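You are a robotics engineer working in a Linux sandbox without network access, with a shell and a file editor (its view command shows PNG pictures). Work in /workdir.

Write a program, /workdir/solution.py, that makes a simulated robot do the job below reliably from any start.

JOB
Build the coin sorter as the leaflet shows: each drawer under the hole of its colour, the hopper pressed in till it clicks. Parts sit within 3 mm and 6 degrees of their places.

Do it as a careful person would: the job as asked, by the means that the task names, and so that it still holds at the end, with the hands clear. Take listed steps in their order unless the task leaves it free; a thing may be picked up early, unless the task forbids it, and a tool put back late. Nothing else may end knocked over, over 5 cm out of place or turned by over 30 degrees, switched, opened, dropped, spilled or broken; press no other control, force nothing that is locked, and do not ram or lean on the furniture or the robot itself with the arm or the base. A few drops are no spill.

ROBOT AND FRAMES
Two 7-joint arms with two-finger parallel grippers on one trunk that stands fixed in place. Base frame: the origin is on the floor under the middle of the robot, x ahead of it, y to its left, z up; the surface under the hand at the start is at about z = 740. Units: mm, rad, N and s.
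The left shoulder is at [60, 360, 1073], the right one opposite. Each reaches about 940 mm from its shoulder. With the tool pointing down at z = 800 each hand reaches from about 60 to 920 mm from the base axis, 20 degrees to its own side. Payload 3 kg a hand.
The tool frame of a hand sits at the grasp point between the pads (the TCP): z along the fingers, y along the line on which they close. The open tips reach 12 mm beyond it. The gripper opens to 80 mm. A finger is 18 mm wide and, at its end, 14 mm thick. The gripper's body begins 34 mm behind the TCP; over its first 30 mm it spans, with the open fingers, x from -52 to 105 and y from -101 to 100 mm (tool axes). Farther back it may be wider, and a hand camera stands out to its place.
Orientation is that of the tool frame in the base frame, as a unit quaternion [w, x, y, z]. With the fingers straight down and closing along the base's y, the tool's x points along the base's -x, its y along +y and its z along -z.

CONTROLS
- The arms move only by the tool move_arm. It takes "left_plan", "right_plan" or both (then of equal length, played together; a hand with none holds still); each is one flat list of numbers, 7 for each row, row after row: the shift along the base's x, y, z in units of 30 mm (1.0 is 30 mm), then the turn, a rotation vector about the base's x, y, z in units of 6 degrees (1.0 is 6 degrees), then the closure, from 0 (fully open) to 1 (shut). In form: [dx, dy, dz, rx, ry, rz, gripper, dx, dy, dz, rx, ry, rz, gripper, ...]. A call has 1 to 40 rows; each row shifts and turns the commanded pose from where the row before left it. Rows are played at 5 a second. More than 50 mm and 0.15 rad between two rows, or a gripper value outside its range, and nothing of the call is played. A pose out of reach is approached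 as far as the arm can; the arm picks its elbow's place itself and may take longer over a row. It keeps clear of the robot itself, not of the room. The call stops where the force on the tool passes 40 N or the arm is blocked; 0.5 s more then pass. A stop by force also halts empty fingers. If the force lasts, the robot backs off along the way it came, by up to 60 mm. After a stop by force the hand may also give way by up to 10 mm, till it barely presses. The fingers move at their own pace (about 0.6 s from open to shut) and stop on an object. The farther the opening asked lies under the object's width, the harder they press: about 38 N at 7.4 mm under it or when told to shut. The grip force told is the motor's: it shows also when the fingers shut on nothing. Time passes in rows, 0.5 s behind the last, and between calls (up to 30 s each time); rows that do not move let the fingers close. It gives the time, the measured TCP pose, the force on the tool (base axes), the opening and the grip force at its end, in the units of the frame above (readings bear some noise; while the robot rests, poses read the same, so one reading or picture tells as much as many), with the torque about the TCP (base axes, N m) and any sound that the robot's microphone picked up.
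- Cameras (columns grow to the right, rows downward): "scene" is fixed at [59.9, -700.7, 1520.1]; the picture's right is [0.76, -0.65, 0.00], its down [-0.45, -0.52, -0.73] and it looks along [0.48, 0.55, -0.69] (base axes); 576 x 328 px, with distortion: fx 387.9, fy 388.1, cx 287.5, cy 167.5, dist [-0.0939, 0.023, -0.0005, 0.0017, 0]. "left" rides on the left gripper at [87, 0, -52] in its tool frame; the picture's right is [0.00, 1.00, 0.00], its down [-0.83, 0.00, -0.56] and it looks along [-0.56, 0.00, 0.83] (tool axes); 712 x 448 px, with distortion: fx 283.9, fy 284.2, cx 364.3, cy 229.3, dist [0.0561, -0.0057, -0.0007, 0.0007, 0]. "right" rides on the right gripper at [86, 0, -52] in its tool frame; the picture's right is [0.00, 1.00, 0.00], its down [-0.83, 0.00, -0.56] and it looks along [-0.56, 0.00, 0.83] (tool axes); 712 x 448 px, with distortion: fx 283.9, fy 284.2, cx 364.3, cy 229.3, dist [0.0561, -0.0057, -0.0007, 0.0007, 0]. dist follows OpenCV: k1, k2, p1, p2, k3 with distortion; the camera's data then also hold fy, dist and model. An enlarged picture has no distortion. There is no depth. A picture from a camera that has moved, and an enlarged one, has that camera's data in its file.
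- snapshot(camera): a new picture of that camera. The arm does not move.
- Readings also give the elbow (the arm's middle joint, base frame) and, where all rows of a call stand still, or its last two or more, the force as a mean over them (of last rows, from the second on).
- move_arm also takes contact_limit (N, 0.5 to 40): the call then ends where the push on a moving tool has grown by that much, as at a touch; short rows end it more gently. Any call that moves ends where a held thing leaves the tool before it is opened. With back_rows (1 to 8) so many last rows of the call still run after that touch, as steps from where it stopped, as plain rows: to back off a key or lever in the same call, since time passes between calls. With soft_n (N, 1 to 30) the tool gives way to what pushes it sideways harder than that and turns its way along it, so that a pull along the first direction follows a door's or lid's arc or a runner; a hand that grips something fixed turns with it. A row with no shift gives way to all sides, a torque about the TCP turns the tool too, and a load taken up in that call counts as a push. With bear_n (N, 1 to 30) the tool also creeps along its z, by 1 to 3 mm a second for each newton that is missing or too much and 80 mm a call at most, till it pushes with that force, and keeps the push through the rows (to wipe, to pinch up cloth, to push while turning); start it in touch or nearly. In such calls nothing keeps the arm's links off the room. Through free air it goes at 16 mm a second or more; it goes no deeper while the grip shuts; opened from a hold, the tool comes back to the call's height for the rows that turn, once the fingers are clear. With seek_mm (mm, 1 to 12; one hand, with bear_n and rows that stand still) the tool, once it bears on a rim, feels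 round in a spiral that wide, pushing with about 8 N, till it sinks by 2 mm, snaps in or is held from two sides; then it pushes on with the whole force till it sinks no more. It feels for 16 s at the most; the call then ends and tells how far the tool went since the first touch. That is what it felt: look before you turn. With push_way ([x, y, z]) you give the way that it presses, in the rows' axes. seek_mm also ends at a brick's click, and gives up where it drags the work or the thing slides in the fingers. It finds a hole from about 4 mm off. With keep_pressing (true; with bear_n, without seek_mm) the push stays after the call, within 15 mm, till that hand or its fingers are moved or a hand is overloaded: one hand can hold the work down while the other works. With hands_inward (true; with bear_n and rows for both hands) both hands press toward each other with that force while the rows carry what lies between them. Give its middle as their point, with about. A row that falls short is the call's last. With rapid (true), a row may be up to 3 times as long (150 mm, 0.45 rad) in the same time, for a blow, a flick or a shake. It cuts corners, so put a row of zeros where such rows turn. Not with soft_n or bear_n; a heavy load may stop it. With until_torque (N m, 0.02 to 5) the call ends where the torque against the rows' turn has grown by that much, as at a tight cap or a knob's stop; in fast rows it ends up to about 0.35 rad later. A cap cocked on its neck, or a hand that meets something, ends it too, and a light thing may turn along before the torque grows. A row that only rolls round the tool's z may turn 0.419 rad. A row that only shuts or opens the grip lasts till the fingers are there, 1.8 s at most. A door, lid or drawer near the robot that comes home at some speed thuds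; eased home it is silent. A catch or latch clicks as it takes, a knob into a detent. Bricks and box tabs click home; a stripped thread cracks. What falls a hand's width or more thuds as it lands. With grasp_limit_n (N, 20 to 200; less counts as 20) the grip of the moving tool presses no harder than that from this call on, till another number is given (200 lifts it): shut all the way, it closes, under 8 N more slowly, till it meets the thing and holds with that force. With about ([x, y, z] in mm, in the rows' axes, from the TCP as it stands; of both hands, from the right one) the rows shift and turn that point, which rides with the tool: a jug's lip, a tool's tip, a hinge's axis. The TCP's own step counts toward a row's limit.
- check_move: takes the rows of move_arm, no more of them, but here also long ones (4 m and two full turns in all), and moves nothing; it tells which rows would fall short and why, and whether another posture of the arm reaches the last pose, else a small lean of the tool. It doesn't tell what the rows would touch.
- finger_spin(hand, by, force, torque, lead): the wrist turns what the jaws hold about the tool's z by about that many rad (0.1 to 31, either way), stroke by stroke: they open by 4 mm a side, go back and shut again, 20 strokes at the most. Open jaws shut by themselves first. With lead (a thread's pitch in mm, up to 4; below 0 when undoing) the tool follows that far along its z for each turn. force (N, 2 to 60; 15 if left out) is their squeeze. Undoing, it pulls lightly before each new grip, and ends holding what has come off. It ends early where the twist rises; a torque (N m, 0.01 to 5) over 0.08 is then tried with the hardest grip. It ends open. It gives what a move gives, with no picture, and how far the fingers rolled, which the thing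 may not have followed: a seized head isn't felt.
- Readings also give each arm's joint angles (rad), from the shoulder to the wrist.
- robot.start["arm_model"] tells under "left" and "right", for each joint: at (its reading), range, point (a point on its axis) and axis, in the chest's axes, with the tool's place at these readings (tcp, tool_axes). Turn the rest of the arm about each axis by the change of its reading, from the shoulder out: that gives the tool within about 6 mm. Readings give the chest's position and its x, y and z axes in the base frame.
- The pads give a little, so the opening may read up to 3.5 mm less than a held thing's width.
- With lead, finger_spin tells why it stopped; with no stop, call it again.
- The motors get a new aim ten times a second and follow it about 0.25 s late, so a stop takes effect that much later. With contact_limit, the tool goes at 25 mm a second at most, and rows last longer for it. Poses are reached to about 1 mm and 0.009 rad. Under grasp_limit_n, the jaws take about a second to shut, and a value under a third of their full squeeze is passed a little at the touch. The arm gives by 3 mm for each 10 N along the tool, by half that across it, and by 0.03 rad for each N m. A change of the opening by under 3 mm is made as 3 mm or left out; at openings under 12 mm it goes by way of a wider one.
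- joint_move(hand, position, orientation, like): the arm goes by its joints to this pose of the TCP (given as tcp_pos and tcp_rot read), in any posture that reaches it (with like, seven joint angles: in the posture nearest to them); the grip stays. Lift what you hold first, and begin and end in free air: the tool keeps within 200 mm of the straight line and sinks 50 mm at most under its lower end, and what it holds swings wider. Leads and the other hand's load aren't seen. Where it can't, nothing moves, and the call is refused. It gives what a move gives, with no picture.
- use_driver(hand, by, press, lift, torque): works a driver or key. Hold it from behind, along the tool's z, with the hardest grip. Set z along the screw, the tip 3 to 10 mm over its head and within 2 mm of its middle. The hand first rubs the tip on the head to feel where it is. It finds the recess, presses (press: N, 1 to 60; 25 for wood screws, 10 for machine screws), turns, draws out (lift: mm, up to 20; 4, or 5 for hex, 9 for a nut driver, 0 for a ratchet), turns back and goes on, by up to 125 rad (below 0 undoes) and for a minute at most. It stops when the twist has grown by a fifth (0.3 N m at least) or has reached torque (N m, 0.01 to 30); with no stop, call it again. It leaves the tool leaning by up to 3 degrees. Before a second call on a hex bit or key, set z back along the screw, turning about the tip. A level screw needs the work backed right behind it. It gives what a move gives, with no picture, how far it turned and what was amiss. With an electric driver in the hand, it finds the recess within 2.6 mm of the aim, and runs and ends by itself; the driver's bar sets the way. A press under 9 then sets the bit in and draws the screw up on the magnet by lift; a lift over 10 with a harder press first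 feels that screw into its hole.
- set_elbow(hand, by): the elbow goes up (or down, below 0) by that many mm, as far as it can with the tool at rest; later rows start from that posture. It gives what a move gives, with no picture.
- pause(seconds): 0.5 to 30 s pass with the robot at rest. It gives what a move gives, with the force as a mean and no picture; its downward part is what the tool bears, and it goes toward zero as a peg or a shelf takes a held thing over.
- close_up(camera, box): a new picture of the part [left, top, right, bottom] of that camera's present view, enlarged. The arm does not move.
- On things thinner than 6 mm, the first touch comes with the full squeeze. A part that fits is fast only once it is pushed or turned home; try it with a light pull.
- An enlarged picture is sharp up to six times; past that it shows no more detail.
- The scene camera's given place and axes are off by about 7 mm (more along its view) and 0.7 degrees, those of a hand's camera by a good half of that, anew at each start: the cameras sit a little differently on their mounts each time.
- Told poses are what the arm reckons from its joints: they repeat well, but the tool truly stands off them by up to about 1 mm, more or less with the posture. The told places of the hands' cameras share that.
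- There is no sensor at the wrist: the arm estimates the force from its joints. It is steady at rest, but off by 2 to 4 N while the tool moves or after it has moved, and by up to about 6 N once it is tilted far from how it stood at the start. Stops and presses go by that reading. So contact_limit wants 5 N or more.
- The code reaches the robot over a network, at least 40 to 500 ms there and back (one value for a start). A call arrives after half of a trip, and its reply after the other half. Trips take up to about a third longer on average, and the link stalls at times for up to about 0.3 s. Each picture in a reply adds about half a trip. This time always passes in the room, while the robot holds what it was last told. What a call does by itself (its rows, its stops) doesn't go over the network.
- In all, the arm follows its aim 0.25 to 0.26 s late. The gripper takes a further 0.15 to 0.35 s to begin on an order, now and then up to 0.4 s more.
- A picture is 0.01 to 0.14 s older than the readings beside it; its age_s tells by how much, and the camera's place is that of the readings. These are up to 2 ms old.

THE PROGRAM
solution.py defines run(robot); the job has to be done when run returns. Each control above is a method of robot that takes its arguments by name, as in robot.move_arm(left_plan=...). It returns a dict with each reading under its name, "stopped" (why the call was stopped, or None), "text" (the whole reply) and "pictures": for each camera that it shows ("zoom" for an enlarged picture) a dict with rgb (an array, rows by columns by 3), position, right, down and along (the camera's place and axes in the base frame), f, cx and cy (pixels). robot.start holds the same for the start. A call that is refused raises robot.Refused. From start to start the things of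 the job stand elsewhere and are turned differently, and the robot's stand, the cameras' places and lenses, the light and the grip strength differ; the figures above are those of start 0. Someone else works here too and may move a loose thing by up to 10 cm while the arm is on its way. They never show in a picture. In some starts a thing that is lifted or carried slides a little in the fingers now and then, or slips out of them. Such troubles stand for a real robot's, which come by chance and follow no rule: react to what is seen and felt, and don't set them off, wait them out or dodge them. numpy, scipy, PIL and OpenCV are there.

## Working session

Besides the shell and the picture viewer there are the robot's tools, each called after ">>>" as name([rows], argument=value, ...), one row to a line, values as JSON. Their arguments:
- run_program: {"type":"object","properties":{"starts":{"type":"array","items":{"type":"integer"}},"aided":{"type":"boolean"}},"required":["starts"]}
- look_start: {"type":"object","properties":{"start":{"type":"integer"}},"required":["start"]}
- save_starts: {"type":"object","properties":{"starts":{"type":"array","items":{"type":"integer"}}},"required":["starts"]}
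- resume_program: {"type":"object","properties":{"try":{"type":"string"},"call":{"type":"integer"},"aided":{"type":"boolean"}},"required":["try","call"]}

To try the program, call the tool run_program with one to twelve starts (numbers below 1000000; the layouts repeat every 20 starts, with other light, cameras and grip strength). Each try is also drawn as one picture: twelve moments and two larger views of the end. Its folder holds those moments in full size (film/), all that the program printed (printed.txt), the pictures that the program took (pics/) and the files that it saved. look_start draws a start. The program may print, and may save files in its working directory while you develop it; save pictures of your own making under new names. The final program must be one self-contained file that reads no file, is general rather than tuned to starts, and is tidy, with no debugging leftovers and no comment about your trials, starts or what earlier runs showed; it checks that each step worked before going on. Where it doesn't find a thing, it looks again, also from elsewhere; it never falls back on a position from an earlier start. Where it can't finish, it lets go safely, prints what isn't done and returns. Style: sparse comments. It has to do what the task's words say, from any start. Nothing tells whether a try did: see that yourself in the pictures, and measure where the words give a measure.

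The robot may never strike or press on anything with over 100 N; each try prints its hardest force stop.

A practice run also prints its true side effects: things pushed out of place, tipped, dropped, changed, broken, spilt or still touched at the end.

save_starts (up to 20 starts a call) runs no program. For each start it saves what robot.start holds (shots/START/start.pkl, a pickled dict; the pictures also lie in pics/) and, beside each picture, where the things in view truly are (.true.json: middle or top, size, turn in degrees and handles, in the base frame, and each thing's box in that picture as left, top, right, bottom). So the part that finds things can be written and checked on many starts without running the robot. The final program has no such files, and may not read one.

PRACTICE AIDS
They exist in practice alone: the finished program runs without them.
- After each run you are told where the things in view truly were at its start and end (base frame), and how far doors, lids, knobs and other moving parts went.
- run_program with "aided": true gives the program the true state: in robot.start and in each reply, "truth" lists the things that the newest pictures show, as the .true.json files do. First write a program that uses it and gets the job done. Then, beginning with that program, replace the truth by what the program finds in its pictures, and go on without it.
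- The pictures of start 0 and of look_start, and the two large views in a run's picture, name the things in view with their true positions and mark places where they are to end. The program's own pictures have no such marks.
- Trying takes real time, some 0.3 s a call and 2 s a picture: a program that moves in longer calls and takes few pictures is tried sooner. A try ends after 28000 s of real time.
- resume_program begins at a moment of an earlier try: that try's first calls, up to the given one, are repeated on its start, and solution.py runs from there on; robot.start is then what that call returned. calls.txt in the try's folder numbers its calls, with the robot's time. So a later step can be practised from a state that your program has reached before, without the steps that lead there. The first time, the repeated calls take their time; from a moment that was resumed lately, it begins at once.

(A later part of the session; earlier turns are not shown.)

```bash
cd /workdir; cat src/70_handle*
```

```text
# ---------------------------------------------------------------- taking and laying down

ABOVE, UNSLOT = at(z=50), at(z=25)
Pick = namedtuple("Pick", "cost pose grasp snug away out onward", defaults=(False, None, None, ()))


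def room(boxes, stops, obstacles, step=10):
    return min(clearance(T @ boxes, obstacles, 10) for T in route(stops, step))


def handovers(part, hold, opening, grasps):
    """Picks, in the frame of a hand that holds a part, by which the other hand can take it."""
    holder, picks = hand_boxes(opening), []
    for grasp, twin in itertools.product(grasps, part.twins):
        tool, hand = hold @ twin @ grasp.pose, hand_boxes(grasp.opening)
        if tool[2, 2] < 0.35 and (gap := clearance(tool @ hand, holder, 25)) > 7:
            picks.append(Pick(grasp.cost - gap / 3, hold @ twin, grasp))
    return sorted(picks, key=lambda pick: pick.cost)


class Handler(Finder):

    def picks(self, part, grasps, margin, shift=np.eye(4)):
        """The ways to take a part from where it is, cheapest first; those that have missed before come late."""
        obstacles, picks = self.obstacles(part), []
        for grasp, twin in itertools.product(grasps, part.twins):
            T = shift @ self.poses[part] @ twin
            tool = T @ grasp.pose
            if tool[2, 2] < 0 and (gap := clearance(tool @ hand_boxes(grasp.opening), obstacles, 7)) > margin:
                picks.append(Pick(grasp.cost - gap + sum(3 * near(tool, miss, 12, 25) for miss in self.missed), T, grasp, gap < 1.5))
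        return sorted(picks, key=lambda pick: pick.cost)

    def with_ways(self, part, pick):
        """The pick with the shifts along which the hand comes in and the part goes out, or None."""
        tool, hand, obstacles = pick.pose @ pick.grasp.pose, hand_boxes(pick.grasp.opening), self.obstacles(part)
        shifts = (ABOVE, at(*tool[:3, 2] * -50), at(*self.case[:3, :3] @ (-35, 0, 35)), at(*self.case[:3, :3] @ (-50, 0, 3)))

        def free(boxes, T, others, shift, least):
            return room(boxes, [T, shift @ T], others, 5) > min(clearance(T @ boxes, others) - 1, least)

        solid = np.vstack([obstacles, pick.pose @ part.boxes])
        away = next((shift for shift in shifts if free(hand, tool, solid, shift, 2)), None)
        out = next((shift for shift in shifts if free(hand, tool, obstacles, shift, 1)
                    and free(part.boxes, pick.pose, obstacles, shift, -1.5)), None)
        return None if away is None or out is None else pick._replace(away=away, out=UNSLOT if self.is_stored(part) else out)

    def fits(self, arm, part, grasp, way):
        """Whether an arm can bring a part, held by this grasp, through the poses in way."""
        tools = [T @ grasp.pose for T in way]
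        return (room(hand_boxes(grasp.width + 12), tools, self.obstacles(part)) > 1.5
                and bool(arm.postures(tools[0], tools[1:])))

    def choose(self, part, picks, way=(), arms=None):
        """The best arm and pick to take a part and bring it through the poses in way, or None."""
        if way:
            obstacles, ranked = self.obstacles(part), []
            for pick in picks:
                hand = pick.grasp.pose @ hand_boxes(pick.grasp.width + 12)
                if clearance(way[-1] @ hand, obstacles, 3) > 1.5 and (gap := room(hand, way, obstacles)) > 1.5:
                    ranked.append(pick._replace(cost=pick.cost + norm(delta(pick.pose, way[0])[1]) / 200 - min(gap, 5)))
                if len(ranked) == 60:
                    break
            picks = sorted(ranked, key=lambda pick: pick.cost)
        for pick in filter(None, (self.with_ways(part, pick) for pick in picks[:40])):
            tool = pick.pose @ pick.grasp.pose
            for arm in arms or self.arms_for(tool[:3, 3]):
                if arm.postures(pick.away @ tool, [tool, pick.out @ tool]) and (not way or self.fits(arm, part, pick.grasp, way)):
                    return arm, pick._replace(onward=[T @ pick.grasp.pose for T in (pick.out @ pick.pose, *way)])
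        return None

    def grip(self, arm, part, pick):
        """Close the fingers on a part; False if it was not where it had been seen."""
        grasp, self.poses[part] = pick.grasp, pick.pose
        arm.set_width(grasp.opening)
        self.travel(arm, pick.away @ pick.pose @ grasp.pose, [pick.pose @ grasp.pose], pick.onward)
        if not self.recheck(arm, part, 4.0):
            return False
        tool = self.poses[part] @ grasp.pose
        arm.settle(pick.away @ tool, 0.6, 0.4)
        if arm.creep(tool, 25) and not pick.snug:
            arm.settle(tool, 0.5, 0.3)
        if near(arm.pose, tool, 2.5, 2) and self.recheck(arm, part, 2.5):
            error = inv(arm.pose) @ self.poses[part] @ grasp.pose
            if abs(error[1, 3]) > 0.8:
                arm.move(arm.pose @ at(y=error[1, 3]), 20)
            if pick.snug:
                arm.move(arm.pose @ at(z=1.5), 10)
            arm.set_width(0)
            if max(grasp.width - 3.7, 0.8 * grasp.width - 1.2) < arm.width < grasp.width + 1.3:
                in_plane = twist(error[:3, 3] * (1, 0, 1), delta(np.eye(4), error)[1] * (0, 1, 0))
                arm.held, arm.hold, arm.grasp, arm.drift = part, in_plane @ inv(grasp.pose), grasp, np.eye(4)
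                del self.poses[part]
                return True
            arm.set_width(grasp.opening)
        self.missed.append(tool)
        arm.move(pick.away @ arm.pose, 60)
        return False

    def take(self, part, arm, pick):
        self.park(self.other(arm))
        if not self.grip(arm, part, pick):
            return False
        out = pick.out @ arm.pose
        arm.move(at(*pick.out[:3, 3] * 0.45) @ arm.pose, 40)
        arm.move(out)
        return True

    def meeting(self, giver, pick):
        """Where above the mat the giver's tool should be for a handover, or None."""
        taker, relative, options = self.other(giver), pick.pose @ pick.grasp.pose, []
        across = Rotation.align_vectors([(0, -giver.side, 0)], [(0, 0, 1) - relative[:3, 2]])[0].as_rotvec(degrees=True)
        for pitch, yaw, height in itertools.product(range(0, 360, 30), (0, 25, -25), (150, 220)):
            T = at(*put(self.case, (-130, 0, height))) @ rz(yaw) @ ry(pitch) @ twist((0, 0, 0), across)
            if max(T[2, 2], (T @ relative)[2, 2], -T[0, 2] - 0.3, -(T @ relative)[0, 2] - 0.3) < 0.15:
                options.append((height / 60 + abs(yaw) / 50, T))
        best, obstacles = (np.inf, None), self.obstacles()
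        for cost, T in options:
            mine, theirs = giver.postures(T, [T @ at(z=-70)]), taker.postures(T @ relative @ at(z=-80), [T @ relative])
            if mine and theirs and cost + mine[0][0] + theirs[0][0] < best[0]:
                if all(self.arm_is_clear(arm, found[0][1][None], obstacles, 30) for arm, found in ((giver, mine), (taker, theirs))):
                    best = cost + mine[0][0] + theirs[0][0], T
        return best[1]

    def hand_over(self, giver, picks):
        """Pass the held part to the other hand by one of the picks; False if none can be used."""
        part, taker = giver.held, self.other(giver)
        for pick in itertools.islice(picks, 6):
            T, twin = self.meeting(giver, pick), inv(giver.hold) @ pick.pose
            if T is None:
                continue
            self.park(taker)
            self.travel(giver, T, [T @ at(z=-70)])
            giver.drift = np.eye(4)
            self.gauge_hold(giver)
            pose = giver.held_pose() @ twin
            try:
                taken = self.grip(taker, part, pick._replace(pose=pose, away=at(*(pose @ pick.grasp.pose)[:3, 2] * -80)))
            finally:
                self.poses.pop(part, None)
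            if taken:
                giver.held = None
                giver.set_width(giver.grasp.opening)
                giver.move(giver.pose @ at(z=-70), 80)
                self.park(giver)
                return True
            giver.rest()
        return False

    def gauge_hold(self, arm):
        view = arm.look(corners(arm.held_pose() @ arm.held.boxes))
        if arm.held in LOOSE or arm.grasp.width > 10:
            self.find_hold(arm, [view], 2.0)

    def any_pick(self, part, way):
        """An arm and a pick that get a part into a hand at all, if possible ready for one handover."""
        picks = [pick._replace(cost=pick.cost + 3 * (not handovers(part, inv(pick.grasp.pose), pick.grasp.opening, part.grasps)))
                 for pick in self.picks(part, all_grasps(part), 0.2)[:150]]
        arms = sorted(self.arms_for(self.poses[part][:3, 3]),
                      key=lambda arm: not any(self.fits(self.other(arm), part, grasp, way) for grasp in part.grasps[:4]))
        return self.choose(part, sorted(picks, key=lambda pick: pick.cost), arms=arms)

    def regrasp(self, arm, way):
        """Pass the held part from hand to hand until one holds it so that it can go this way."""
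        part = arm.held
        for _ in range(3):
            taker = self.other(arm)
            good = [grasp for grasp in part.grasps if self.fits(taker, part, grasp, way)]
            if self.hand_over(arm, handovers(part, arm.hold, arm.grasp.opening, good)):
                return taker
            onward = (pick for pick in handovers(part, arm.hold, arm.grasp.opening, all_grasps(part))
                      if handovers(part, inv(pick.grasp.pose), pick.grasp.opening, part.grasps))
            if not self.hand_over(arm, onward):
                break
            arm = taker
        raise Trouble(f"the {part.name} could not be taken the right way round")

    def let_go(self, arm):
        part = arm.held
        self.poses[part], arm.held = arm.held_pose(), None
        arm.set_width(arm.grasp.width + 12)
        arm.move(at(z=60) @ arm.pose, 60)

    def free_spots(self, part):
        """Poses on the mat, nearest first, where a part lies clear and can be taken up again."""
        reserved = self.case @ box((-150, 0), (-115, 115), (MAT, 100))
        obstacles = np.vstack([self.things(part), self.case @ BOARD[2:]])
        here = inv(self.case) @ self.poses.get(part, self.case)
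        places = sorted(grid(range(-185 if part in LOOSE else -113, -40, 24), range(-336, 337, 24), MAT + part.foot), key=lambda p: norm(p - here[:3, 3]))
        for place in places:
            for turn in part.turns:
                T = self.case @ at(*place) @ rz(turn)
                on_mat = np.abs(put(inv(self.case @ BOARD[0]), corners(T @ part.boxes))[:, :2]).max() < 1
                hand = T @ part.grasps[0].pose @ hand_boxes(part.grasps[0].opening)
                if on_mat and clearance(T @ part.boxes, np.vstack([obstacles, [reserved]])) > 14 and clearance(hand, obstacles) > 8:
                    yield T

    def lay_down(self, arm, T):
        self.travel(arm, ABOVE @ T @ inv(arm.hold), [T @ inv(arm.hold)])
        arm.drift = np.eye(4)
        with suppress(Trouble):
            self.gauge_hold(arm)
        arm.move(at(z=25) @ T @ inv(arm.hold), 60)
        arm.creep(T @ inv(arm.hold))
        self.let_go(arm)

    def restage(self, part):
        """Lay a loose part down afresh, upright and in nobody's way; False if one hand cannot."""
        picks = self.picks(part, all_grasps(part), 2.0)
        for T in itertools.islice(self.free_spots(part), 0, 48, 4):
            if plan := self.choose(part, picks, [ABOVE @ T, T]):
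                if self.take(part, *plan):
                    self.lay_down(plan[0], T)
                return True
        return False

    def drags(self, part):
        """Tool poses and shifts by which shut fingertips can draw a part to where it can be gripped, best first."""
        T, obstacles, hand, options = self.poses[part], self.obstacles(part), hand_boxes(0), []
        upright = np.vstack([self.things(part), self.case @ BOARD[2:]])
        middle, least = put(T, part.points.mean(0)), min(clearance(T @ part.boxes, obstacles), 0) - 2
        shifts = [at(*self.case[:3, :3] @ put(rz(turn), (length, 0, 0))) for turn in range(0, 360, 30) for length in (45, 85)]
        shifts = [shift for shift in shifts if room(part.boxes, [T, shift @ T], obstacles) > least
                  and (np.abs(put(inv(self.case) @ shift, middle)[:2] + (25, 0)) < (155, 370)).all()]
        shifts.sort(key=lambda shift: -sum(clearance(np.array([at(*p) @ box(*[(-1, 1)] * 3)]), upright, 70)
                                           for p in corners(shift @ T @ part.boxes[:1])))
        points = put(T, np.vstack([points for points, _, _ in part.sites]))
        useful = list(itertools.islice((shift for shift in shifts if self.picks(part, all_grasps(part), 1.5, shift)), 3))
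        for rank, shift in enumerate(useful or shifts[:3]):
            for point, yaw, tilt in itertools.product(points, range(0, 360, 30), (0, 30, 45, 56)):
                tool = at(*point) @ at(z=2) @ rz(yaw) @ ry(tilt) @ DOWN @ at(9 * (tilt > 0), 0, -12)
                if clearance(tool @ hand, obstacles, 3) > 2 and room(hand, [at(z=40) @ tool, tool, shift @ tool], obstacles) > 2:
                    aside = norm(np.cross(point - middle, shift[:3, 3])) / norm(shift[:3, 3])
                    options.append((8 * rank + aside + norm(point - middle) / 4 + tilt / 10 + abs(yaw - 180) / 60, tool, shift))
        return [option[1:] for option in sorted(options, key=lambda option: option[0])]

    def rake(self, part):
        """Draw a part out of a corner where it cannot be gripped."""
        for tool, shift in self.drags(part)[:20]:
            for arm in self.arms_for(tool[:3, 3]):
                if arm.postures(at(z=40) @ tool, [tool, shift @ tool]):
                    self.park(self.other(arm))
                    arm.set_width(0)
                    self.travel(arm, at(z=40) @ tool, [tool, shift @ tool])
                    arm.creep(at(z=-4) @ tool, 20, 5.0)
                    arm.rows(shift[:3, 3], np.zeros(3), 22, bear_n=5, push_way=[0, 0, -1])
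                    arm.move(ABOVE @ arm.pose, 60)
                    return self.lose(part, shift @ self.poses[part])
        raise Trouble(f"the {part.name} cannot be got at")

    def unload(self, arm):
        """Put down what a hand holds: on a free spot, or else on what is below it."""
        part = arm.held
        for T in itertools.islice(self.free_spots(part), 0, 48, 4):
            if self.fits(arm, part, arm.grasp._replace(pose=inv(arm.hold)), [ABOVE @ T, T]):
                with suppress(Trouble):
                    return self.lay_down(arm, T)
        arm.creep(at(z=self.case[2, 3] + MAT - corners(arm.pose @ arm.bulk())[:, 2].min()) @ arm.pose, 25)
        self.let_go(arm)
```

```bash
cd /workdir; cat src/80_build* src/90_run*
```

```text
# ---------------------------------------------------------------- building

FROM_FRONT = ((22, 48), (0, 48), (22, 38), (0, 34))
BIASES = np.array(((0, 0, 0), (0, 0, 0), (0, 0.7, 0), (0, -0.7, 0), (-0.7, 0, 0), (0.7, 0, 0)))
PATIENCE = 3
Watch = namedtuple("Watch", "arm frame backdrop")


class Builder(Handler):

    def anchor(self, view, landmark, hiders, follow=False):
        """Set a view's camera pose by where it shows the landmark; with follow, keep track of a pushed board."""
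        slack = (2, 2, 2, 0.15, 0.15, 0.4)
        T, score = fit(landmark, self.case, [view], hiders, 3.5, slack)
        if score < 0.8:
            guesses = spread(self.case, self.case, x=(24, 2), y=(24, 2), c=(4, 1))
            pushed = search(landmark, guesses, [view], hiders, 2.0, slack=slack)
            T, score = pushed if pushed[1] > score + 0.05 else (T, score)
        if score < 0.5:
            raise Trouble("the case is not where it was")
        move, turn = delta(self.case, T)
        if follow and (norm(move[:2]) > 3 or abs(turn[2]) > 0.8):
            shift = nudged(self.case, move * (1, 1, 0), turn * (0, 0, 1)) @ inv(self.case)
            self.case, self.poses = shift @ self.case, {part: shift @ pose for part, pose in self.poses.items()}
        view.place(self.case @ inv(T) @ view.pose)

    def gauge(self, arm, watch, doubt):
        """Measure the hand against the case, then the part in the hand, as far as these are in view."""
        part, hand = arm.held, arm.pose @ hand_boxes(arm.width)
        landmark, boxes = part.landmark, arm.held_pose() @ part.boxes
        hiders = np.vstack([self.things(LID)[len(CASE.boxes):], boxes])
        views = [arm.look(np.r_[corners(boxes), put(self.case, landmark.points)])]
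        if len(views[0].visible_edges(landmark, self.case, hiders)[0]) > 40:
            self.anchor(views[0], landmark, hiders, follow=True)
            arm.drift = views[0].pose @ inv(views[0].told @ arm.mount)
        views[0].place(arm.drift @ views[0].told @ arm.mount)
        if watch:
            views.insert(0, watch.arm.look(frame=watch.frame))
            views[0].hands = np.vstack([views[0].hands, hand])
            self.anchor(views[0], landmark, hiders)
            views[0].rgb -= watch.backdrop
        if len(views[0].visible_edges(part, arm.held_pose(), self.things())[0]) > 30:
            self.find_hold(arm, views, doubt)

    def aim(self, arm, shift):
        """The tool pose that holds the part this far from its seat."""
        return inv(arm.drift) @ self.case @ at(*shift) @ arm.held.seat @ inv(arm.hold)

    def is_home(self, part, T):
        move, turn = delta(part.seat, inv(self.case) @ T)
        return norm(move) < part.play and norm(turn[:2] if part.round else turn) < 3

    def way_in(self, part):
        return [self.case @ at(*shift) @ part.seat for shift in (*part.stations, *part.run_in)]

    def post(self, arm):
        """Put the free hand where its camera will see the held part go in, and note what is behind."""
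        part, watcher, first = arm.held, self.other(arm), self.way_in(arm.held)[0]
        for rise in (0, 45):
            if part.watch and put(inv(self.case), arm.held_pose()[:3, 3])[1] * arm.side < 100:
                with suppress(Trouble):
                    self.travel(arm, at(-40, 190 * arm.side, rise) @ first @ inv(arm.hold))
        busy = np.vstack([NOTHING, *(arm.body(q) for _, q in arm.postures(first @ inv(arm.hold))[:1])])
        for distance, (yaw, slant) in itertools.product((300, 350, 400), part.watch):
            T = aimed(put(at(z=-12) @ first, part.points.mean(0)), distance, -yaw * watcher.side, slant)
            if all(clearance(watcher.body(q), busy) > 25 for _, q in watcher.postures(T)[:1]):
                with suppress(Trouble):
                    self.travel(watcher, T)
                    frame = watcher.frame(np.r_[corners(first @ part.boxes), put(self.case, CASE.points)])
                    return Watch(watcher, frame, watcher.look(frame=frame).rgb)
        self.park(watcher)
        return None

    def line_up(self, arm, watch):
        """Bring the part to its first station; False if it has slid so that it cannot go in."""
        part, way = arm.held, self.way_in(arm.held)
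        for _ in range(5):
            if not near(arm.pose, self.aim(arm, part.stations[0]), 8, 5):
                if not self.fits(arm, part, arm.grasp._replace(pose=inv(arm.hold)), way):
                    return False
                self.travel(arm, self.aim(arm, part.stations[0]), [T @ inv(arm.hold) for T in way[1:]])
            arm.settle(self.aim(arm, part.stations[0]), 1.0, 0.5)
            self.gauge(arm, watch, 3.0)
            if near(arm.pose, self.aim(arm, part.stations[0]), 3, 1.5):
                arm.settle(self.aim(arm, part.stations[0]))
                return True
        raise Trouble(f"the {part.name} cannot be lined up")

    def slide_in(self, arm, watch, bias):
        """One go from the first station to the seat; True if the part got there."""
        part = arm.held
        for shift in part.stations[1:]:
            arrived = arm.creep(self.aim(arm, shift), 25)
            self.gauge(arm, watch, 0.05)
            if not arrived or not near(arm.pose, self.aim(arm, shift), 6, 4):
                return False
            arm.settle(self.aim(arm, shift))
        if bias.any():
            arm.settle(self.aim(arm, part.stations[-1] + bias))
        for shift in part.run_in:
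            if not arm.creep(self.aim(arm, shift + bias)):
                break
        self.gauge(arm, watch, 0.05)
        return self.is_home(part, arm.held_pose())

    def insert(self, arm):
        """Put the held part in its seat and let go; False if it has to be taken anew."""
        part = arm.held
        arm.sounds.clear()
        watch = self.post(arm)
        for bias in BIASES:
            if not self.line_up(arm, watch):
                return False
            start = arm.pose
            try:
                if self.slide_in(arm, watch, bias):
                    self.let_go(arm)
                    return True
            except Trouble:
                start = at(z=35) @ start
            out = self.case[:3, np.abs(part.stations[-1]).argmax()]
            arm.move(at(*out * (out @ (start - arm.pose)[:3, 3])) @ arm.pose, 35)
            arm.move(start, 60)
        raise Trouble(f"the {part.name} does not go in")

    def inspect(self, arm, part):
        """Whether a part shows in its seat."""
        self.park(self.other(arm))
        views = []
        for side in (-arm.side, arm.side):
            seat = self.case @ part.seat
            views.append(self.view_from(arm, put(self.case, (0, 0, 55)), 250, [(yaw * side, slant) for yaw, slant in FROM_FRONT],
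                                        corners(np.vstack([seat @ part.boxes, self.case @ CASE.boxes]))))
            self.anchor(views[-1], CASE, np.vstack([self.things(part)[len(CASE.boxes):], seat @ part.boxes]), follow=True)
            seat = self.case @ part.seat
            T, score = fit(part, seat, views, self.things(part, PANE), 3.0, (1, 1, 1, 1, 1, 1), contrast=part.contrast)
            if score > 0.6 and self.is_home(part, T):
                self.poses[part] = seat
                return True
        self.lose(part, seat)
        return False

    def in_the_way(self, part):
        """A loose part that lies where this one or the hand must pass."""
        bulk = np.vstack([part.boxes, part.grasps[0].pose @ hand_boxes(part.grasps[0].width + 12)])
        for other in self.lying():
            if other is not part and room(bulk, self.way_in(part), self.poses[other] @ other.boxes) < 3:
                return other
        return None

    def direct(self, part):
        """An arm and a pick that bring a part from where it is straight to its seat, or None."""
        return None if self.in_the_way(part) else self.choose(part, self.picks(part, part.grasps, 2.5), self.way_in(part))

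    def fetch(self, part):
        """The arm that holds a part so that it can go in; None if the part is found in its seat."""
        for attempt in range(10):
            if other := self.in_the_way(part):
                self.locate(other)
                if self.in_the_way(part) is other and not self.restage(other):
                    self.rake(other)
                continue
            if attempt > 1 or not self.is_stored(part):
                self.locate(part)
            if self.is_home(part, self.poses[part]):
                return None
            if plan := self.direct(part):
                if self.take(part, *plan):
                    return plan[0]
            elif part not in LOOSE or not self.restage(part):
                plan = self.any_pick(part, self.way_in(part))
                if plan is None:
                    self.rake(part)
                elif self.take(part, *plan):
                    return self.regrasp(plan[0], self.way_in(part))
        raise Trouble(f"the {part.name} could not be taken")

    def press(self, arm):
        """Push the hopper down by its rim, harder and harder, till it clicks."""
        rims = [inv(arm.drift) @ self.case @ HOPPER.seat @ at(z=16) @ grasp.pose for grasp in HOPPER.grasps]
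        rim = min(rims, key=lambda T: norm(delta(arm.pose, T)[1]))
        arm.set_width(38)
        self.travel(arm, at(z=12) @ rim)
        arm.settle(at(z=8) @ rim)
        free = arm.force[2]
        arm.creep(at(z=1.5) @ rim)
        while not arm.clicked() and arm.force[2] - free < 30 and arm.pose[2, 3] > rim[2, 3] - 4:
            if not arm.rows(np.array((0, 0, -0.9)), np.zeros(3), 2):
                break
        arm.move(ABOVE @ rim, 40)
        return arm.clicked()

    def mount(self, part):
        arm = self.fetch(part)
        for _ in range(3):
            if arm is None or self.insert(arm):
                break
            arm = self.regrasp(arm, self.way_in(part))
        else:
            raise Trouble(f"the {part.name} keeps sliding in the hand")
        arm = arm or self.left
        if part is HOPPER and not self.press(arm):
            raise Trouble("the hopper does not click")
        if not self.inspect(arm, part):
            raise Trouble(f"the {part.name} is not in its seat")

    def empty_hands(self):
        for arm in (self.left, self.right):
            if arm.held:
                try:
                    arm.rest()
                    self.unload(arm)
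                except Slipped:
                    self.lose(arm.held, arm.held_pose())
                    arm.held = None
                    arm.move(at(z=40) @ arm.pose, 60)

    def install(self, part):
        """Put one part in, beginning anew after each mishap."""
        reasons = []
        for _ in range(9):
            try:
                self.mount(part)
                self.missed.clear()
                return self.seated.append(part)
            except (Trouble, Slipped) as mishap:
                reasons.append(str(mishap))
                self.empty_hands()
                if isinstance(mishap, Trouble) and reasons.count(reasons[-1]) == PATIENCE:
                    break
        raise Trouble(reasons[-1])

    def next_drawer(self):
        """The drawer that is nearest to the case among those that can go straight in."""
        rest = [drawer for drawer in DRAWERS if drawer not in self.seated]
        known = sorted((drawer for drawer in rest if drawer in self.poses), key=lambda d: -(inv(self.case) @ self.poses[d])[0, 3])
        return next((drawer for drawer in known if self.direct(drawer)), (known or rest)[0])
def run(robot):
    builder = Builder(robot)
    try:
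        builder.prepare()
        for part in ORDER:
            builder.install(builder.next_drawer() if part in DRAWERS else part)
    except (Trouble, Slipped, robot.Refused) as reason:
        rest = ", ".join(part.name for part in ORDER if part not in builder.seated)
        print(f"Stopped, because {reason}. Not in place: {rest}.")
    for step in (builder.empty_hands, lambda: builder.park(builder.left), lambda: builder.park(builder.right)):
        with suppress(Trouble, Slipped, robot.Refused):
            step()
```

```bash
cd /workdir; cat src/40_arm* src/60_find*
```

```text
# ---------------------------------------------------------------- the arms

LENS = at(87, 0, -52) @ ry(-34) @ rz(90)
HAND = np.array([box((-21, 21), (-102, 102), (-60, -34)), box((-31, 31), (-104, 104), (-105, -60)),
                 box((-52, -28), (-18, 18), (-84, -48)), box((-44, 44), (-92, 92), (-200, -112)),
                 at(95, 0, -68) @ ry(-34) @ box((-13, 13), (-14, 14), (-13, 13)),
                 at(56, 0, -84) @ ry(-25) @ box((-30, 30), (-5, 5), (-5, 5))])
FINGER = np.array([box((-9, 9), (0, 14), (-8, 12)), box((-10, 10), (3, 20), (-16, -8)),
                   box((-11, 11), (8, 26), (-34, -16))])


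def fingers(width):
    one = at(y=width / 2) @ FINGER
    return np.vstack([one, rz(180) @ one])


def hand_boxes(width):
    return np.vstack([fingers(width), HAND])


@cache
def all_grasps(part):
    """Every way to pinch a part, the deep ones near its middle cheapest."""
    grasps = []
    for points, axis, width in part.sites:
        opening = min(80, width + 16)
        for point, turn, flip, back in itertools.product(points, range(0, 360, 15), (0, 180), (0, 6, 10.6)):
            pose = at(*point) @ (rz(90), np.eye(4), rx(90))[axis] @ ry(turn) @ rz(flip) @ at(z=-back)
            if clearance(pose @ hand_boxes(opening), part.boxes, 5) > 2:
                grasps.append(Grasp(pose, width, opening, back / 2 + norm(point - part.points.mean(0)) / 15))
    return grasps


def aimed(target, distance, yaw, slant):
    """Tool pose whose camera looks at target, slant degrees off the vertical, toward yaw."""
    return at(*target) @ rz(yaw) @ ry(34 - slant) @ DOWN @ ry(-34) @ at(z=-distance) @ rz(90) @ inv(LENS)


class Arm:
    def __init__(self, robot, name):
        self.robot, self.name, self.side = robot, name, 1 if name == "left" else -1
        model = robot.start["arm_model"][name]
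        chest = at(*robot.start["chest position"])
        chest[:3, :3] = np.array(robot.start["chest axes"]).T
        self.zero, self.limits = np.array(model["at"]), np.array(model["range"])
        self.pivots = put(chest, model["point"])
        self.spins = np.array(model["axis"]) @ chest[:3, :3].T
        self.spins /= norm(self.spins, axis=1)[:, None]
        self.tool = at(*model["tcp"])
        self.tool[:3, :3] = np.array(model["tool_axes"]).T
        self.tool = chest @ self.tool
        self.mount, self.drift, self.gain = np.eye(4), np.eye(4), 1.0
        self.held = self.hold = self.grasp = None
        self.sounds = []
        self.read(robot.start)
        self.grip = float(np.clip(1 - self.width / 80, 0, 1))

    def read(self, reply):
        self.reply = reply
        self.pose = at(*reply[self.name + "_tcp_pos"])
        self.pose[:3, :3] = Rotation.from_quat(np.roll(reply[self.name + "_tcp_rot"], -1)).as_matrix()
        self.joints = np.array(reply[self.name + "_joint angles"])
        self.width = reply[self.name + "_grip_width"]
        self.force = np.array(reply[self.name + "_ft_force"])
        self.sounds += [reply["heard"]] if reply.get("heard") else []
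        if self.held and self.width < 0.8 * self.grasp.width - 1.2:
            raise Slipped(f"the {self.held.name} slipped out of the hand")
        return reply["stopped"]

    def forward(self, q):
        """Tool poses, joint places and joint axes for rows of joint angles."""
        turns = Rotation.from_rotvec((self.spins * (q - self.zero)[..., None]).reshape(-1, 3))
        steps = np.tile(np.eye(4), (len(q), 7, 1, 1))
        steps[..., :3, :3] = turns.as_matrix().reshape(-1, 7, 3, 3)
        steps[..., :3, 3] = self.pivots - (steps[..., :3, :3] @ self.pivots[..., None])[..., 0]
        for k in range(1, 7):
            steps[:, k] = steps[:, k - 1] @ steps[:, k]
        places = (steps[..., :3, :3] @ self.pivots[..., None])[..., 0] + steps[..., :3, 3]
        return steps[:, 6] @ self.tool, places, (steps[..., :3, :3] @ self.spins[..., None])[..., 0]

    def solve(self, T, q, rounds=50, comfort=1.0):
        """Joint angles for pose T from rows of first guesses, and the room left to their limits."""
        low, high = self.limits.T
        for k in range(rounds):
            poses, places, spins = self.forward(q)
            error = np.c_[(T[:3, 3] - poses[:, :3, 3]) / 300,
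                          Rotation.from_matrix(T[:3, :3] @ poses[:, :3, :3].swapaxes(1, 2)).as_rotvec()]
            if not comfort and np.abs(error).max() < 1e-3:
                break
            Jt = np.concatenate([np.cross(spins, poses[:, None, :3, 3] - places) / 300, spins], 2)
            J = Jt.swapaxes(1, 2)
            back = Jt @ inv(J @ Jt + 2e-4 * np.eye(6))
            wish = -0.5 * ((2 * q - low - high) / (high - low)) ** 7 - q * (0, 0, 0.08, 0, 0.01, 0, 0)
            wish = wish[..., None] * comfort * (k < rounds - 6)
            step = (back @ (error[..., None] - J @ wish) + wish)[..., 0]
            q = (q + step / np.maximum(1, np.abs(step).max(1, keepdims=True) / 0.4)).clip(low, high)
        return q, np.where(norm(error, axis=1) < 3e-3, np.minimum(q - low, high - q).min(1), -1)

    def follow(self, poses, q):
        """Joint angles along a row of poses for each first posture, and the least room on the way."""
        path, room = [], 9.0
        for T in poses:
            q, left = self.solve(T, q, 6, comfort=0)
            path.append(q)
            room = np.minimum(room, left)
        return np.array(path), room

    def strain(self, q, room):
        return 6 * (0.6 - room).clip(0) + np.abs(q[:, 2]) + 2 * (np.abs(q[:, 2]) - 1.2).clip(0)

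    def postures(self, T, then=()):
        """Good postures for pose T, best first, from which the poses in then are reached as well."""
        seeds = [[0.4, 0.5, 0, 2.0, q5, 0.9, q7] for q5 in (-1.5, 0, 1.5) for q7 in (-3, -1.5, 0, 1.5)]
        q, room = self.solve(T, np.array([self.joints, *seeds]))
        if room.max() > 0.12 and len(then):
            room = np.minimum(room, self.follow(route([T, *then], 40), q)[1])
        strain = self.strain(q, room)
        good = []
        for k in np.argsort(strain + 0.15 * np.abs(q - self.joints).max(1)):
            if room[k] > 0.12 and all(np.abs(q[k] - other).max() > 0.4 for _, other in good):
                good.append((strain[k], q[k]))
        return good

    def links(self, places):
        """Boxes round the forearm and the wrist."""
        boxes = []
        for a, b, radius in ((places[3], places[4], 60), (places[4], places[6], 52)):
            turn = Rotation.align_vectors([b - a], [(1, 0, 0)])[0].as_rotvec(degrees=True)
            boxes.append(twist(a, turn) @ box((0, norm(b - a) + 45), (-radius, radius), (-radius, radius)))
        return np.array(boxes)

    def bulk(self):
        """The hand and what it holds, in the tool frame."""
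        boxes = hand_boxes(self.width)
        return boxes if self.held is None else np.vstack([boxes, self.hold @ self.held.boxes])

    def clicked(self):
        return any("snap" in sound or "click" in sound for sound in self.sounds)

    def held_pose(self):
        return self.drift @ self.pose @ self.hold

    def body(self, q):
        """Boxes of the forearm, the hand and what it holds, at these joint angles."""
        (T,), (places,), _ = self.forward(q[None])
        return np.vstack([T @ self.bulk(), self.links(places)])

    def rows(self, move, turn, count, **options):
        row = [float(v) for v in (*move / count / 30, *turn / count / 6, self.grip)]
        for first in range(0, count, 40):
            plan = {self.name + "_plan": row * min(40, count - first)}
            if self.read(self.robot.move_arm(**plan, **options)):
                return False
        return True

    def move(self, T, speed=150.0, **options):
        """Go straight to T; False if the move was stopped."""
        move, turn = delta(self.pose, T)
        return self.rows(move, turn, int(max(norm(move), 5 * norm(turn)) * 5 / speed) + 1, **options)

    def creep(self, T, speed=12.0, limit=7.0):
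        """Go to T unless something is in the way; a stop that does not repeat is taken for noise."""
        stop = None
        while not self.move(T, speed, contact_limit=limit):
            if stop is not None and near(stop, self.pose, 4, 2):
                return False
            stop, speed = self.pose, min(speed, 10.0)
        return True

    def settle(self, T, mm=0.3, degrees=0.2):
        for _ in range(4):
            if near(self.pose, T, mm, degrees) or not self.move(T, 40):
                break

    def set_width(self, width):
        self.grip = float(np.clip(1 - width / 80, 0, 1))
        self.rows(np.zeros(3), np.zeros(3), 2)

    def jump(self, T, q):
        turn = np.roll(Rotation.from_matrix(T[:3, :3]).as_quat(), 1)
        return not self.read(self.robot.joint_move(
            hand=self.name, position=T[:3, 3].tolist(), orientation=turn.tolist(), like=q.tolist()))

    def swing(self, T, q, splits=2):
        """Go to T by the joints, in halves where the robot does not take the way in one."""
        try:
            return self.jump(T, q)
        except self.robot.Refused:
            if not splits:
                raise
        middle = (self.joints + q) / 2
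        return self.swing(self.forward(middle[None])[0][0], middle, splits - 1) and self.swing(T, q, splits - 1)

    def rest(self, seconds=0.5):
        self.read(self.robot.pause(seconds=seconds))

    def frame(self, points):
        """The part of the camera's picture that holds the points."""
        wide = self.robot.start["pictures"][self.name]
        size = np.array(wide["rgb"].shape[1::-1])
        low, high = np.zeros(2), size
        if points is not None:
            p = put(inv(self.pose @ LENS @ self.mount), points)
            p = p[:, :2] / np.maximum(p[:, 2:], 10)
            p *= 1 + wide["dist"][0] * (p ** 2).sum(1, keepdims=True).clip(0, 2)
            pixels = (p * wide["f"] + (wide["cx"], wide["cy"])).clip(0, size)
            span = size * np.clip(((np.ptp(pixels, axis=0) + 50) / size).max(), 0.2, 1)
            low = ((pixels.min(0) + pixels.max(0) - span) / 2).clip(0, size - span)
            high = low + span
        return [int(v) for v in (*low, *high)]

    def look(self, points=None, frame=None):
        self.rest()
        picture = self.robot.close_up(camera=self.name, box=frame or self.frame(points))["pictures"]["zoom"]
        # The camera's place is taken from the tool's, so that the two stay rigid with each other.
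        eye = self.pose[:3, 3] - inv(LENS)[:3, 3] @ np.array([picture[axis] for axis in ("right", "down", "along")])
        return View({**picture, "position": eye}, self.mount, self.pose @ fingers(self.width), self.gain)

    def sight_fingers(self):
        """Where the camera sees the open fingers; their white also sets its colour balance."""
        self.set_width(80)
        view = self.look(corners([self.pose @ box((-12, 14), (-64, 64), (-14, 18))]))
        view.hands = NOTHING
        guesses = spread(self.pose, at(*self.pose[:3, 3]) @ inv(at(*view.eye)) @ view.pose, x=(12, 1), y=(12, 1), z=(21, 3))
        T, score = search(FINGER_MARKS, guesses, [view], contrast=30, slack=(9, 9, 9, 0.6, 0.6, 0.6))
        if score < 0.4:
            return None
        white = view.project(put(T, [(9, y, z) for y in (51.7, -51.7) for z in range(-3, 9)]))[0]
        self.gain = self.gain * np.array((142, 140, 128)) / np.median(view.sample(view.rgb, white[None])[0], 0)
        pads = FINGER_MARKS.points.mean(0) + [(0, 49, 0), (0, -49, 0)]
        return put(inv(view.pose) @ T, pads), put(inv(view.told) @ self.pose, pads)


# ---------------------------------------------------------------- finding the parts

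FROM_ABOVE = ((0, 5), (0, 18), (30, 18), (-30, 18), (0, 30))
FROM_ASIDE = ((0, 38), (40, 38), (-40, 38), (90, 34), (-90, 34), (0, 24))
ALL_ROUND = ((0, 8), (30, 38), (-30, 38), (0, 42), (80, 30), (-80, 30), (0, 24))


class Finder(Cell):

    def __init__(self, robot):
        super().__init__(robot)
        self.seated, self.lost, self.missed = [], {}, []

    def prepare(self):
        for arm in (self.right, self.left):
            self.calibrate(arm)
            for part in (TALL, SHORT, PANE):
                self.poses[part] = self.case @ part.stored
            for y in (-230, 0) if arm is self.right else (250,):
                self.scan(self.view_from(arm, put(self.case, (-110, y, 0)), 300, FROM_ABOVE))

    def scan(self, view):
        """Check the loose parts against a wide view, and look in it for those not known."""
        held = (self.left.held, self.right.held)
        loose = [part for part in LOOSE if part not in self.seated and part not in held]
        hiders = self.things(*loose)
        maps = paint_maps(view, hiders)
        for part in loose:
            if part in self.poses:
                T = self.poses[part]
                shown = view.under(maps["free"], part.points, T[None])[0] * in_sight(put(T, part.points), view.eye, self.things(part))
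                if shown.mean() < 0.75 or paint_score(part, T[None], view, maps)[0] > 0.35:
                    continue
                del self.poses[part]
            T, score = detect(part, view, maps, self.case, hiders)
            if score > 0.72:
                self.poses[part] = T

    def lying(self):
        return [part for part in LOOSE if part in self.poses and part not in self.seated]

    def arms_for(self, point):
        return (self.left, self.right) if put(inv(self.case), point)[1] > 20 else (self.right, self.left)

    def free_camera(self, point):
        """The arm that looks at a point, with the other one out of the way."""
        arm = self.arms_for(point)[0]
        self.park(self.other(arm))
        arm.set_width(80)
        return arm

    def measure(self, part):
        """Measure a part that lies upright on the mat, from two sides; False if it is not there."""
        T = self.poses[part]
        middle = put(T, part.points.mean(0))
        arm = self.free_camera(middle)
        self.scan(self.view_from(arm, middle, 250, FROM_ABOVE))
        if part not in self.poses or not near(T, self.poses[part], 25, 180):
            return False
        T = self.poses[part]
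        around = corners(T @ part.boxes)
        views = [arm.look(around), self.view_from(arm, middle, 230, FROM_ASIDE, around)]
        guesses = spread(T, T @ at(z=15), x=(3, 1.5), y=(3, 1.5), z=(12, 4), a=(12, 6), b=(12, 6))
        self.poses[part], score = search(part, guesses, views, self.obstacles(part), 2.0, slack=(10,) * 6)
        if score < 0.7:
            self.lose(part, T)
        return part in self.poses

    def evidence(self, part, view):
        """+1 where a view shows the part's colour, -1 where the part cannot be, little where it cannot tell."""
        others = {other: T @ other.boxes for other, T in self.poses.items() if other is not part}
        alike = [boxes for other, boxes in others.items() if other.colour == part.colour]
        small = [self.case @ BOARD[2:], *[boxes for other, boxes in others.items() if other is not LID and other.opaque]]
        if part is LID:
            alike = [self.case @ CASE.boxes, self.case @ BOARD[2:]]
        image = paint_maps(view, NOTHING)[part.colour]
        patches = cv2.connectedComponents(np.uint8(image >= 0))[1]
        ground = view.on_level(np.indices(view.size).T, self.case[2, 3] + MAT)
        leaflet = (put(inv(self.case), ground)[..., 0] > 115) & (patches == patches[0, 0]) & ~view.covered(self.case @ CASE.boxes)
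        unsure = np.where(image > 0, leaflet | view.covered(np.vstack([NOTHING, *alike])), view.covered(np.vstack(small)))
        return np.where(unsure, -0.1, image)

    def make_out(self, part, views, spot, seeds):
        """The pose, however it has fallen, in which a part best explains the views, and how well it does."""
        board, results = self.case @ BOARD, []
        others = np.vstack([self.things(part, PANE), board[2:]])
        places = grid(range(-160, 161, 8), range(-160, 161, 8), *np.arange(MAT, RIM + 30, 12)) + (*spot[:2], self.case[2, 3])
        places = places[(np.abs(put(inv(board[0]), places)[:, :2]) < (1.3, 1.15)).all(1)]
        maps = [self.evidence(part, view) for view in views]
        middle = at(*np.mean([part.points.min(0), part.points.max(0)], 0))
        guesses = [T @ middle @ flip @ inv(middle) for T in silhouettes(part, views, maps, places)
                   for flip in (np.eye(4), rx(180), ry(180), rz(180))]
        for slot in () if part in LOOSE else (self.case @ part.stored, self.case @ part.seat):
            guesses += upright_guesses(part, slot, views, others) if norm((slot[:3, 3] - spot)[:2]) < 130 else []
        for guess in guesses + seeds:
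            T, score = fit(part, guess, views, others, 7.0, contrast=min(part.contrast, 7.0))
            edges = sum(len(view.visible_edges(part, T, others)[0]) for view in views)
            sunk = clearance(T @ part.boxes, np.vstack([self.case @ CASE.boxes[1:], board[:2]])) < -4
            floats = clearance(T @ part.boxes, self.obstacles(part)) > 12
            on_board = (np.abs(put(inv(board[0]) @ T, middle[:3, 3])[:2]) < (1.3, 1.15)).all()
            if on_board and not sunk and not floats and edges > 0.4 * len(part.points):
                results.append((edges * (score - 0.5), T, score))
        return max(results, key=lambda result: result[0], default=(0, None, 0.0))[1:]

    def trace(self, part, spot, patience):
        """Look from three sides, in a few rounds, for a part that lies any way up near a spot; True if it was found."""
        seeds, best = [self.poses[part]] if part in self.poses else [], (0.0, None)
        for k, turn in enumerate((0, 12, -12)):
            if k >= patience and best[0] < 0.55:
                break
            arm, views, others = self.free_camera(spot), [], self.things(part, PANE)
            ways = [(yaw + turn, slant) for yaw, slant in ALL_ROUND]
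            ways.sort(key=lambda way: in_sight(spot + CUBE * (30, 30, 9), (aimed(spot, 260, *way) @ LENS)[:3, 3], others).mean() < 0.5)
            for way in ways:
                with suppress(Trouble):
                    views += [self.view_from(arm, spot, 260, [way], spot + (65 if best[0] > 0.55 else 95) * CUBE)] if len(views) < 3 else []
            T, score = self.make_out(part, views, spot, seeds) if len(views) > 1 else (None, 0.0)
            if score > max(0.5, best[0] - 0.1):
                best, aim, spot = (score, T), spot, put(T, part.points.mean(0))
                seeds.append(T)
                if score > 0.7 and norm(spot - aim) < 70:
                    break
        if best[0] > 0.7:
            self.poses[part] = best[1]
        return best[0] > 0.7

    def hunt(self, part):
        """Look over the whole board, from several sides, until the part shows; True if it is measured as well."""
        spots = sorted(put(self.case, grid((-110, 20), (0, -250, 250), 0)),
                       key=lambda spot: norm(spot - self.lost.get(part, spot)))
        for directions, spot in itertools.product((FROM_ABOVE, FROM_ASIDE), spots) if part in LOOSE else ():
            with suppress(Trouble):
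                self.scan(self.view_from(self.free_camera(spot), spot, 320, directions))
            if part in self.poses:
                return False
        if any(self.trace(part, spot, 1) for spot in spots):
            return True
        raise Trouble(f"the {part.name} is not in sight")

    def lose(self, part, T):
        """The part is no longer where it was; it is first looked for below pose T."""
        self.poses.pop(part, None)
        self.lost[part] = put(T, part.points.mean(0))
        self.lost[part][2] = min(self.lost[part][2], self.case[2, 3] + (RIM if LID in self.seated else 25))

    def locate(self, part):
        for _ in range(5):
            T = self.poses.get(part)
            if part in LOOSE and T is not None and T[2, 2] > 0.85 and T[2, 3] < self.case[2, 3] + 15:
                if self.measure(part):
                    return
                continue
            spot = self.lost.get(part) if T is None else put(T, part.points.mean(0))
            if spot is not None and self.trace(part, spot, 2) or self.is_stored(part):
                return
            self.poses.pop(part, None)
            if self.hunt(part):
                return
        raise Trouble(f"the {part.name} could not be measured")

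    def is_stored(self, part):
        return part.stored is not None and part in self.poses and near(self.poses[part], self.case @ part.stored, 8, 4)

    def recheck(self, arm, part, reach):
        """Look at a part once more from the hand that is about to take it."""
        T, other = self.poses[part], self.other(arm)
        shape, turn = (part.stand, 0.5) if self.is_stored(part) else (part, 0.01 if part.round else 2)
        view = arm.look(put(T, shape.points))
        view.hands = np.vstack([view.hands, other.pose @ hand_boxes(other.width)])
        guesses = spread(T, T, x=(reach, reach / 5), y=(reach, reach / 5))
        T, score = search(shape, guesses, [view], self.things(part), 0.8, part.contrast,
                          slack=(2, 2, 0.7, 0.3, 0.3, turn), axes=T)
        if score < 0.6 or not near(T, self.poses[part], reach + 2, 4):
            return False
        self.poses[part] = T
        return True

    def find_hold(self, arm, views, doubt):
        """Measure the part in the hand, where it can only slide in the plane of the pads."""
        part, tool, others = arm.held, arm.drift @ arm.pose, self.things()
        pads = np.array([tool @ box((-9, 9), (-arm.width / 2 - 1, arm.width / 2 + 1), (-8, 12))])

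        def shown(T):
            return sum(len(view.visible_edges(part, T, others)[0]) for view in views)

        T, score = fit(part, tool @ arm.hold, views, others, min(2.0, 3 * doubt),
                       (doubt, 0.03, doubt, 0.02, doubt, 0.02), tool, part.contrast)
        expected = shown(T)
        for reach, turns, enough, lead in ((9, (0,), 0.95, 0.08), (33, range(-84, 85, 14), 0.68, 0.15)):
            bar = max(0.62, score + lead)
            for turn in turns if score < enough else ():
                guesses = spread(tool @ ry(turn) @ arm.hold, tool, x=(reach, 1.5), z=(reach, 1.5), b=(8, 2))
                slid, merit = search(part, guesses, views, others, 1.5, part.contrast,
                                     slack=(3, 0.03, 3, 0.02, 3, 0.02), axes=tool)
                merit *= min(1, shown(slid) / (0.7 * expected + 1))
                if merit > bar and clearance(slid @ part.boxes, pads) < 0 and clearance(slid @ part.boxes[:1], others) > -2:
                    T, score, bar = slid, merit, merit
        if score < 0.45:
            raise Trouble(f"the {part.name} cannot be made out in the hand")
        arm.hold = inv(tool) @ T
        return score
```

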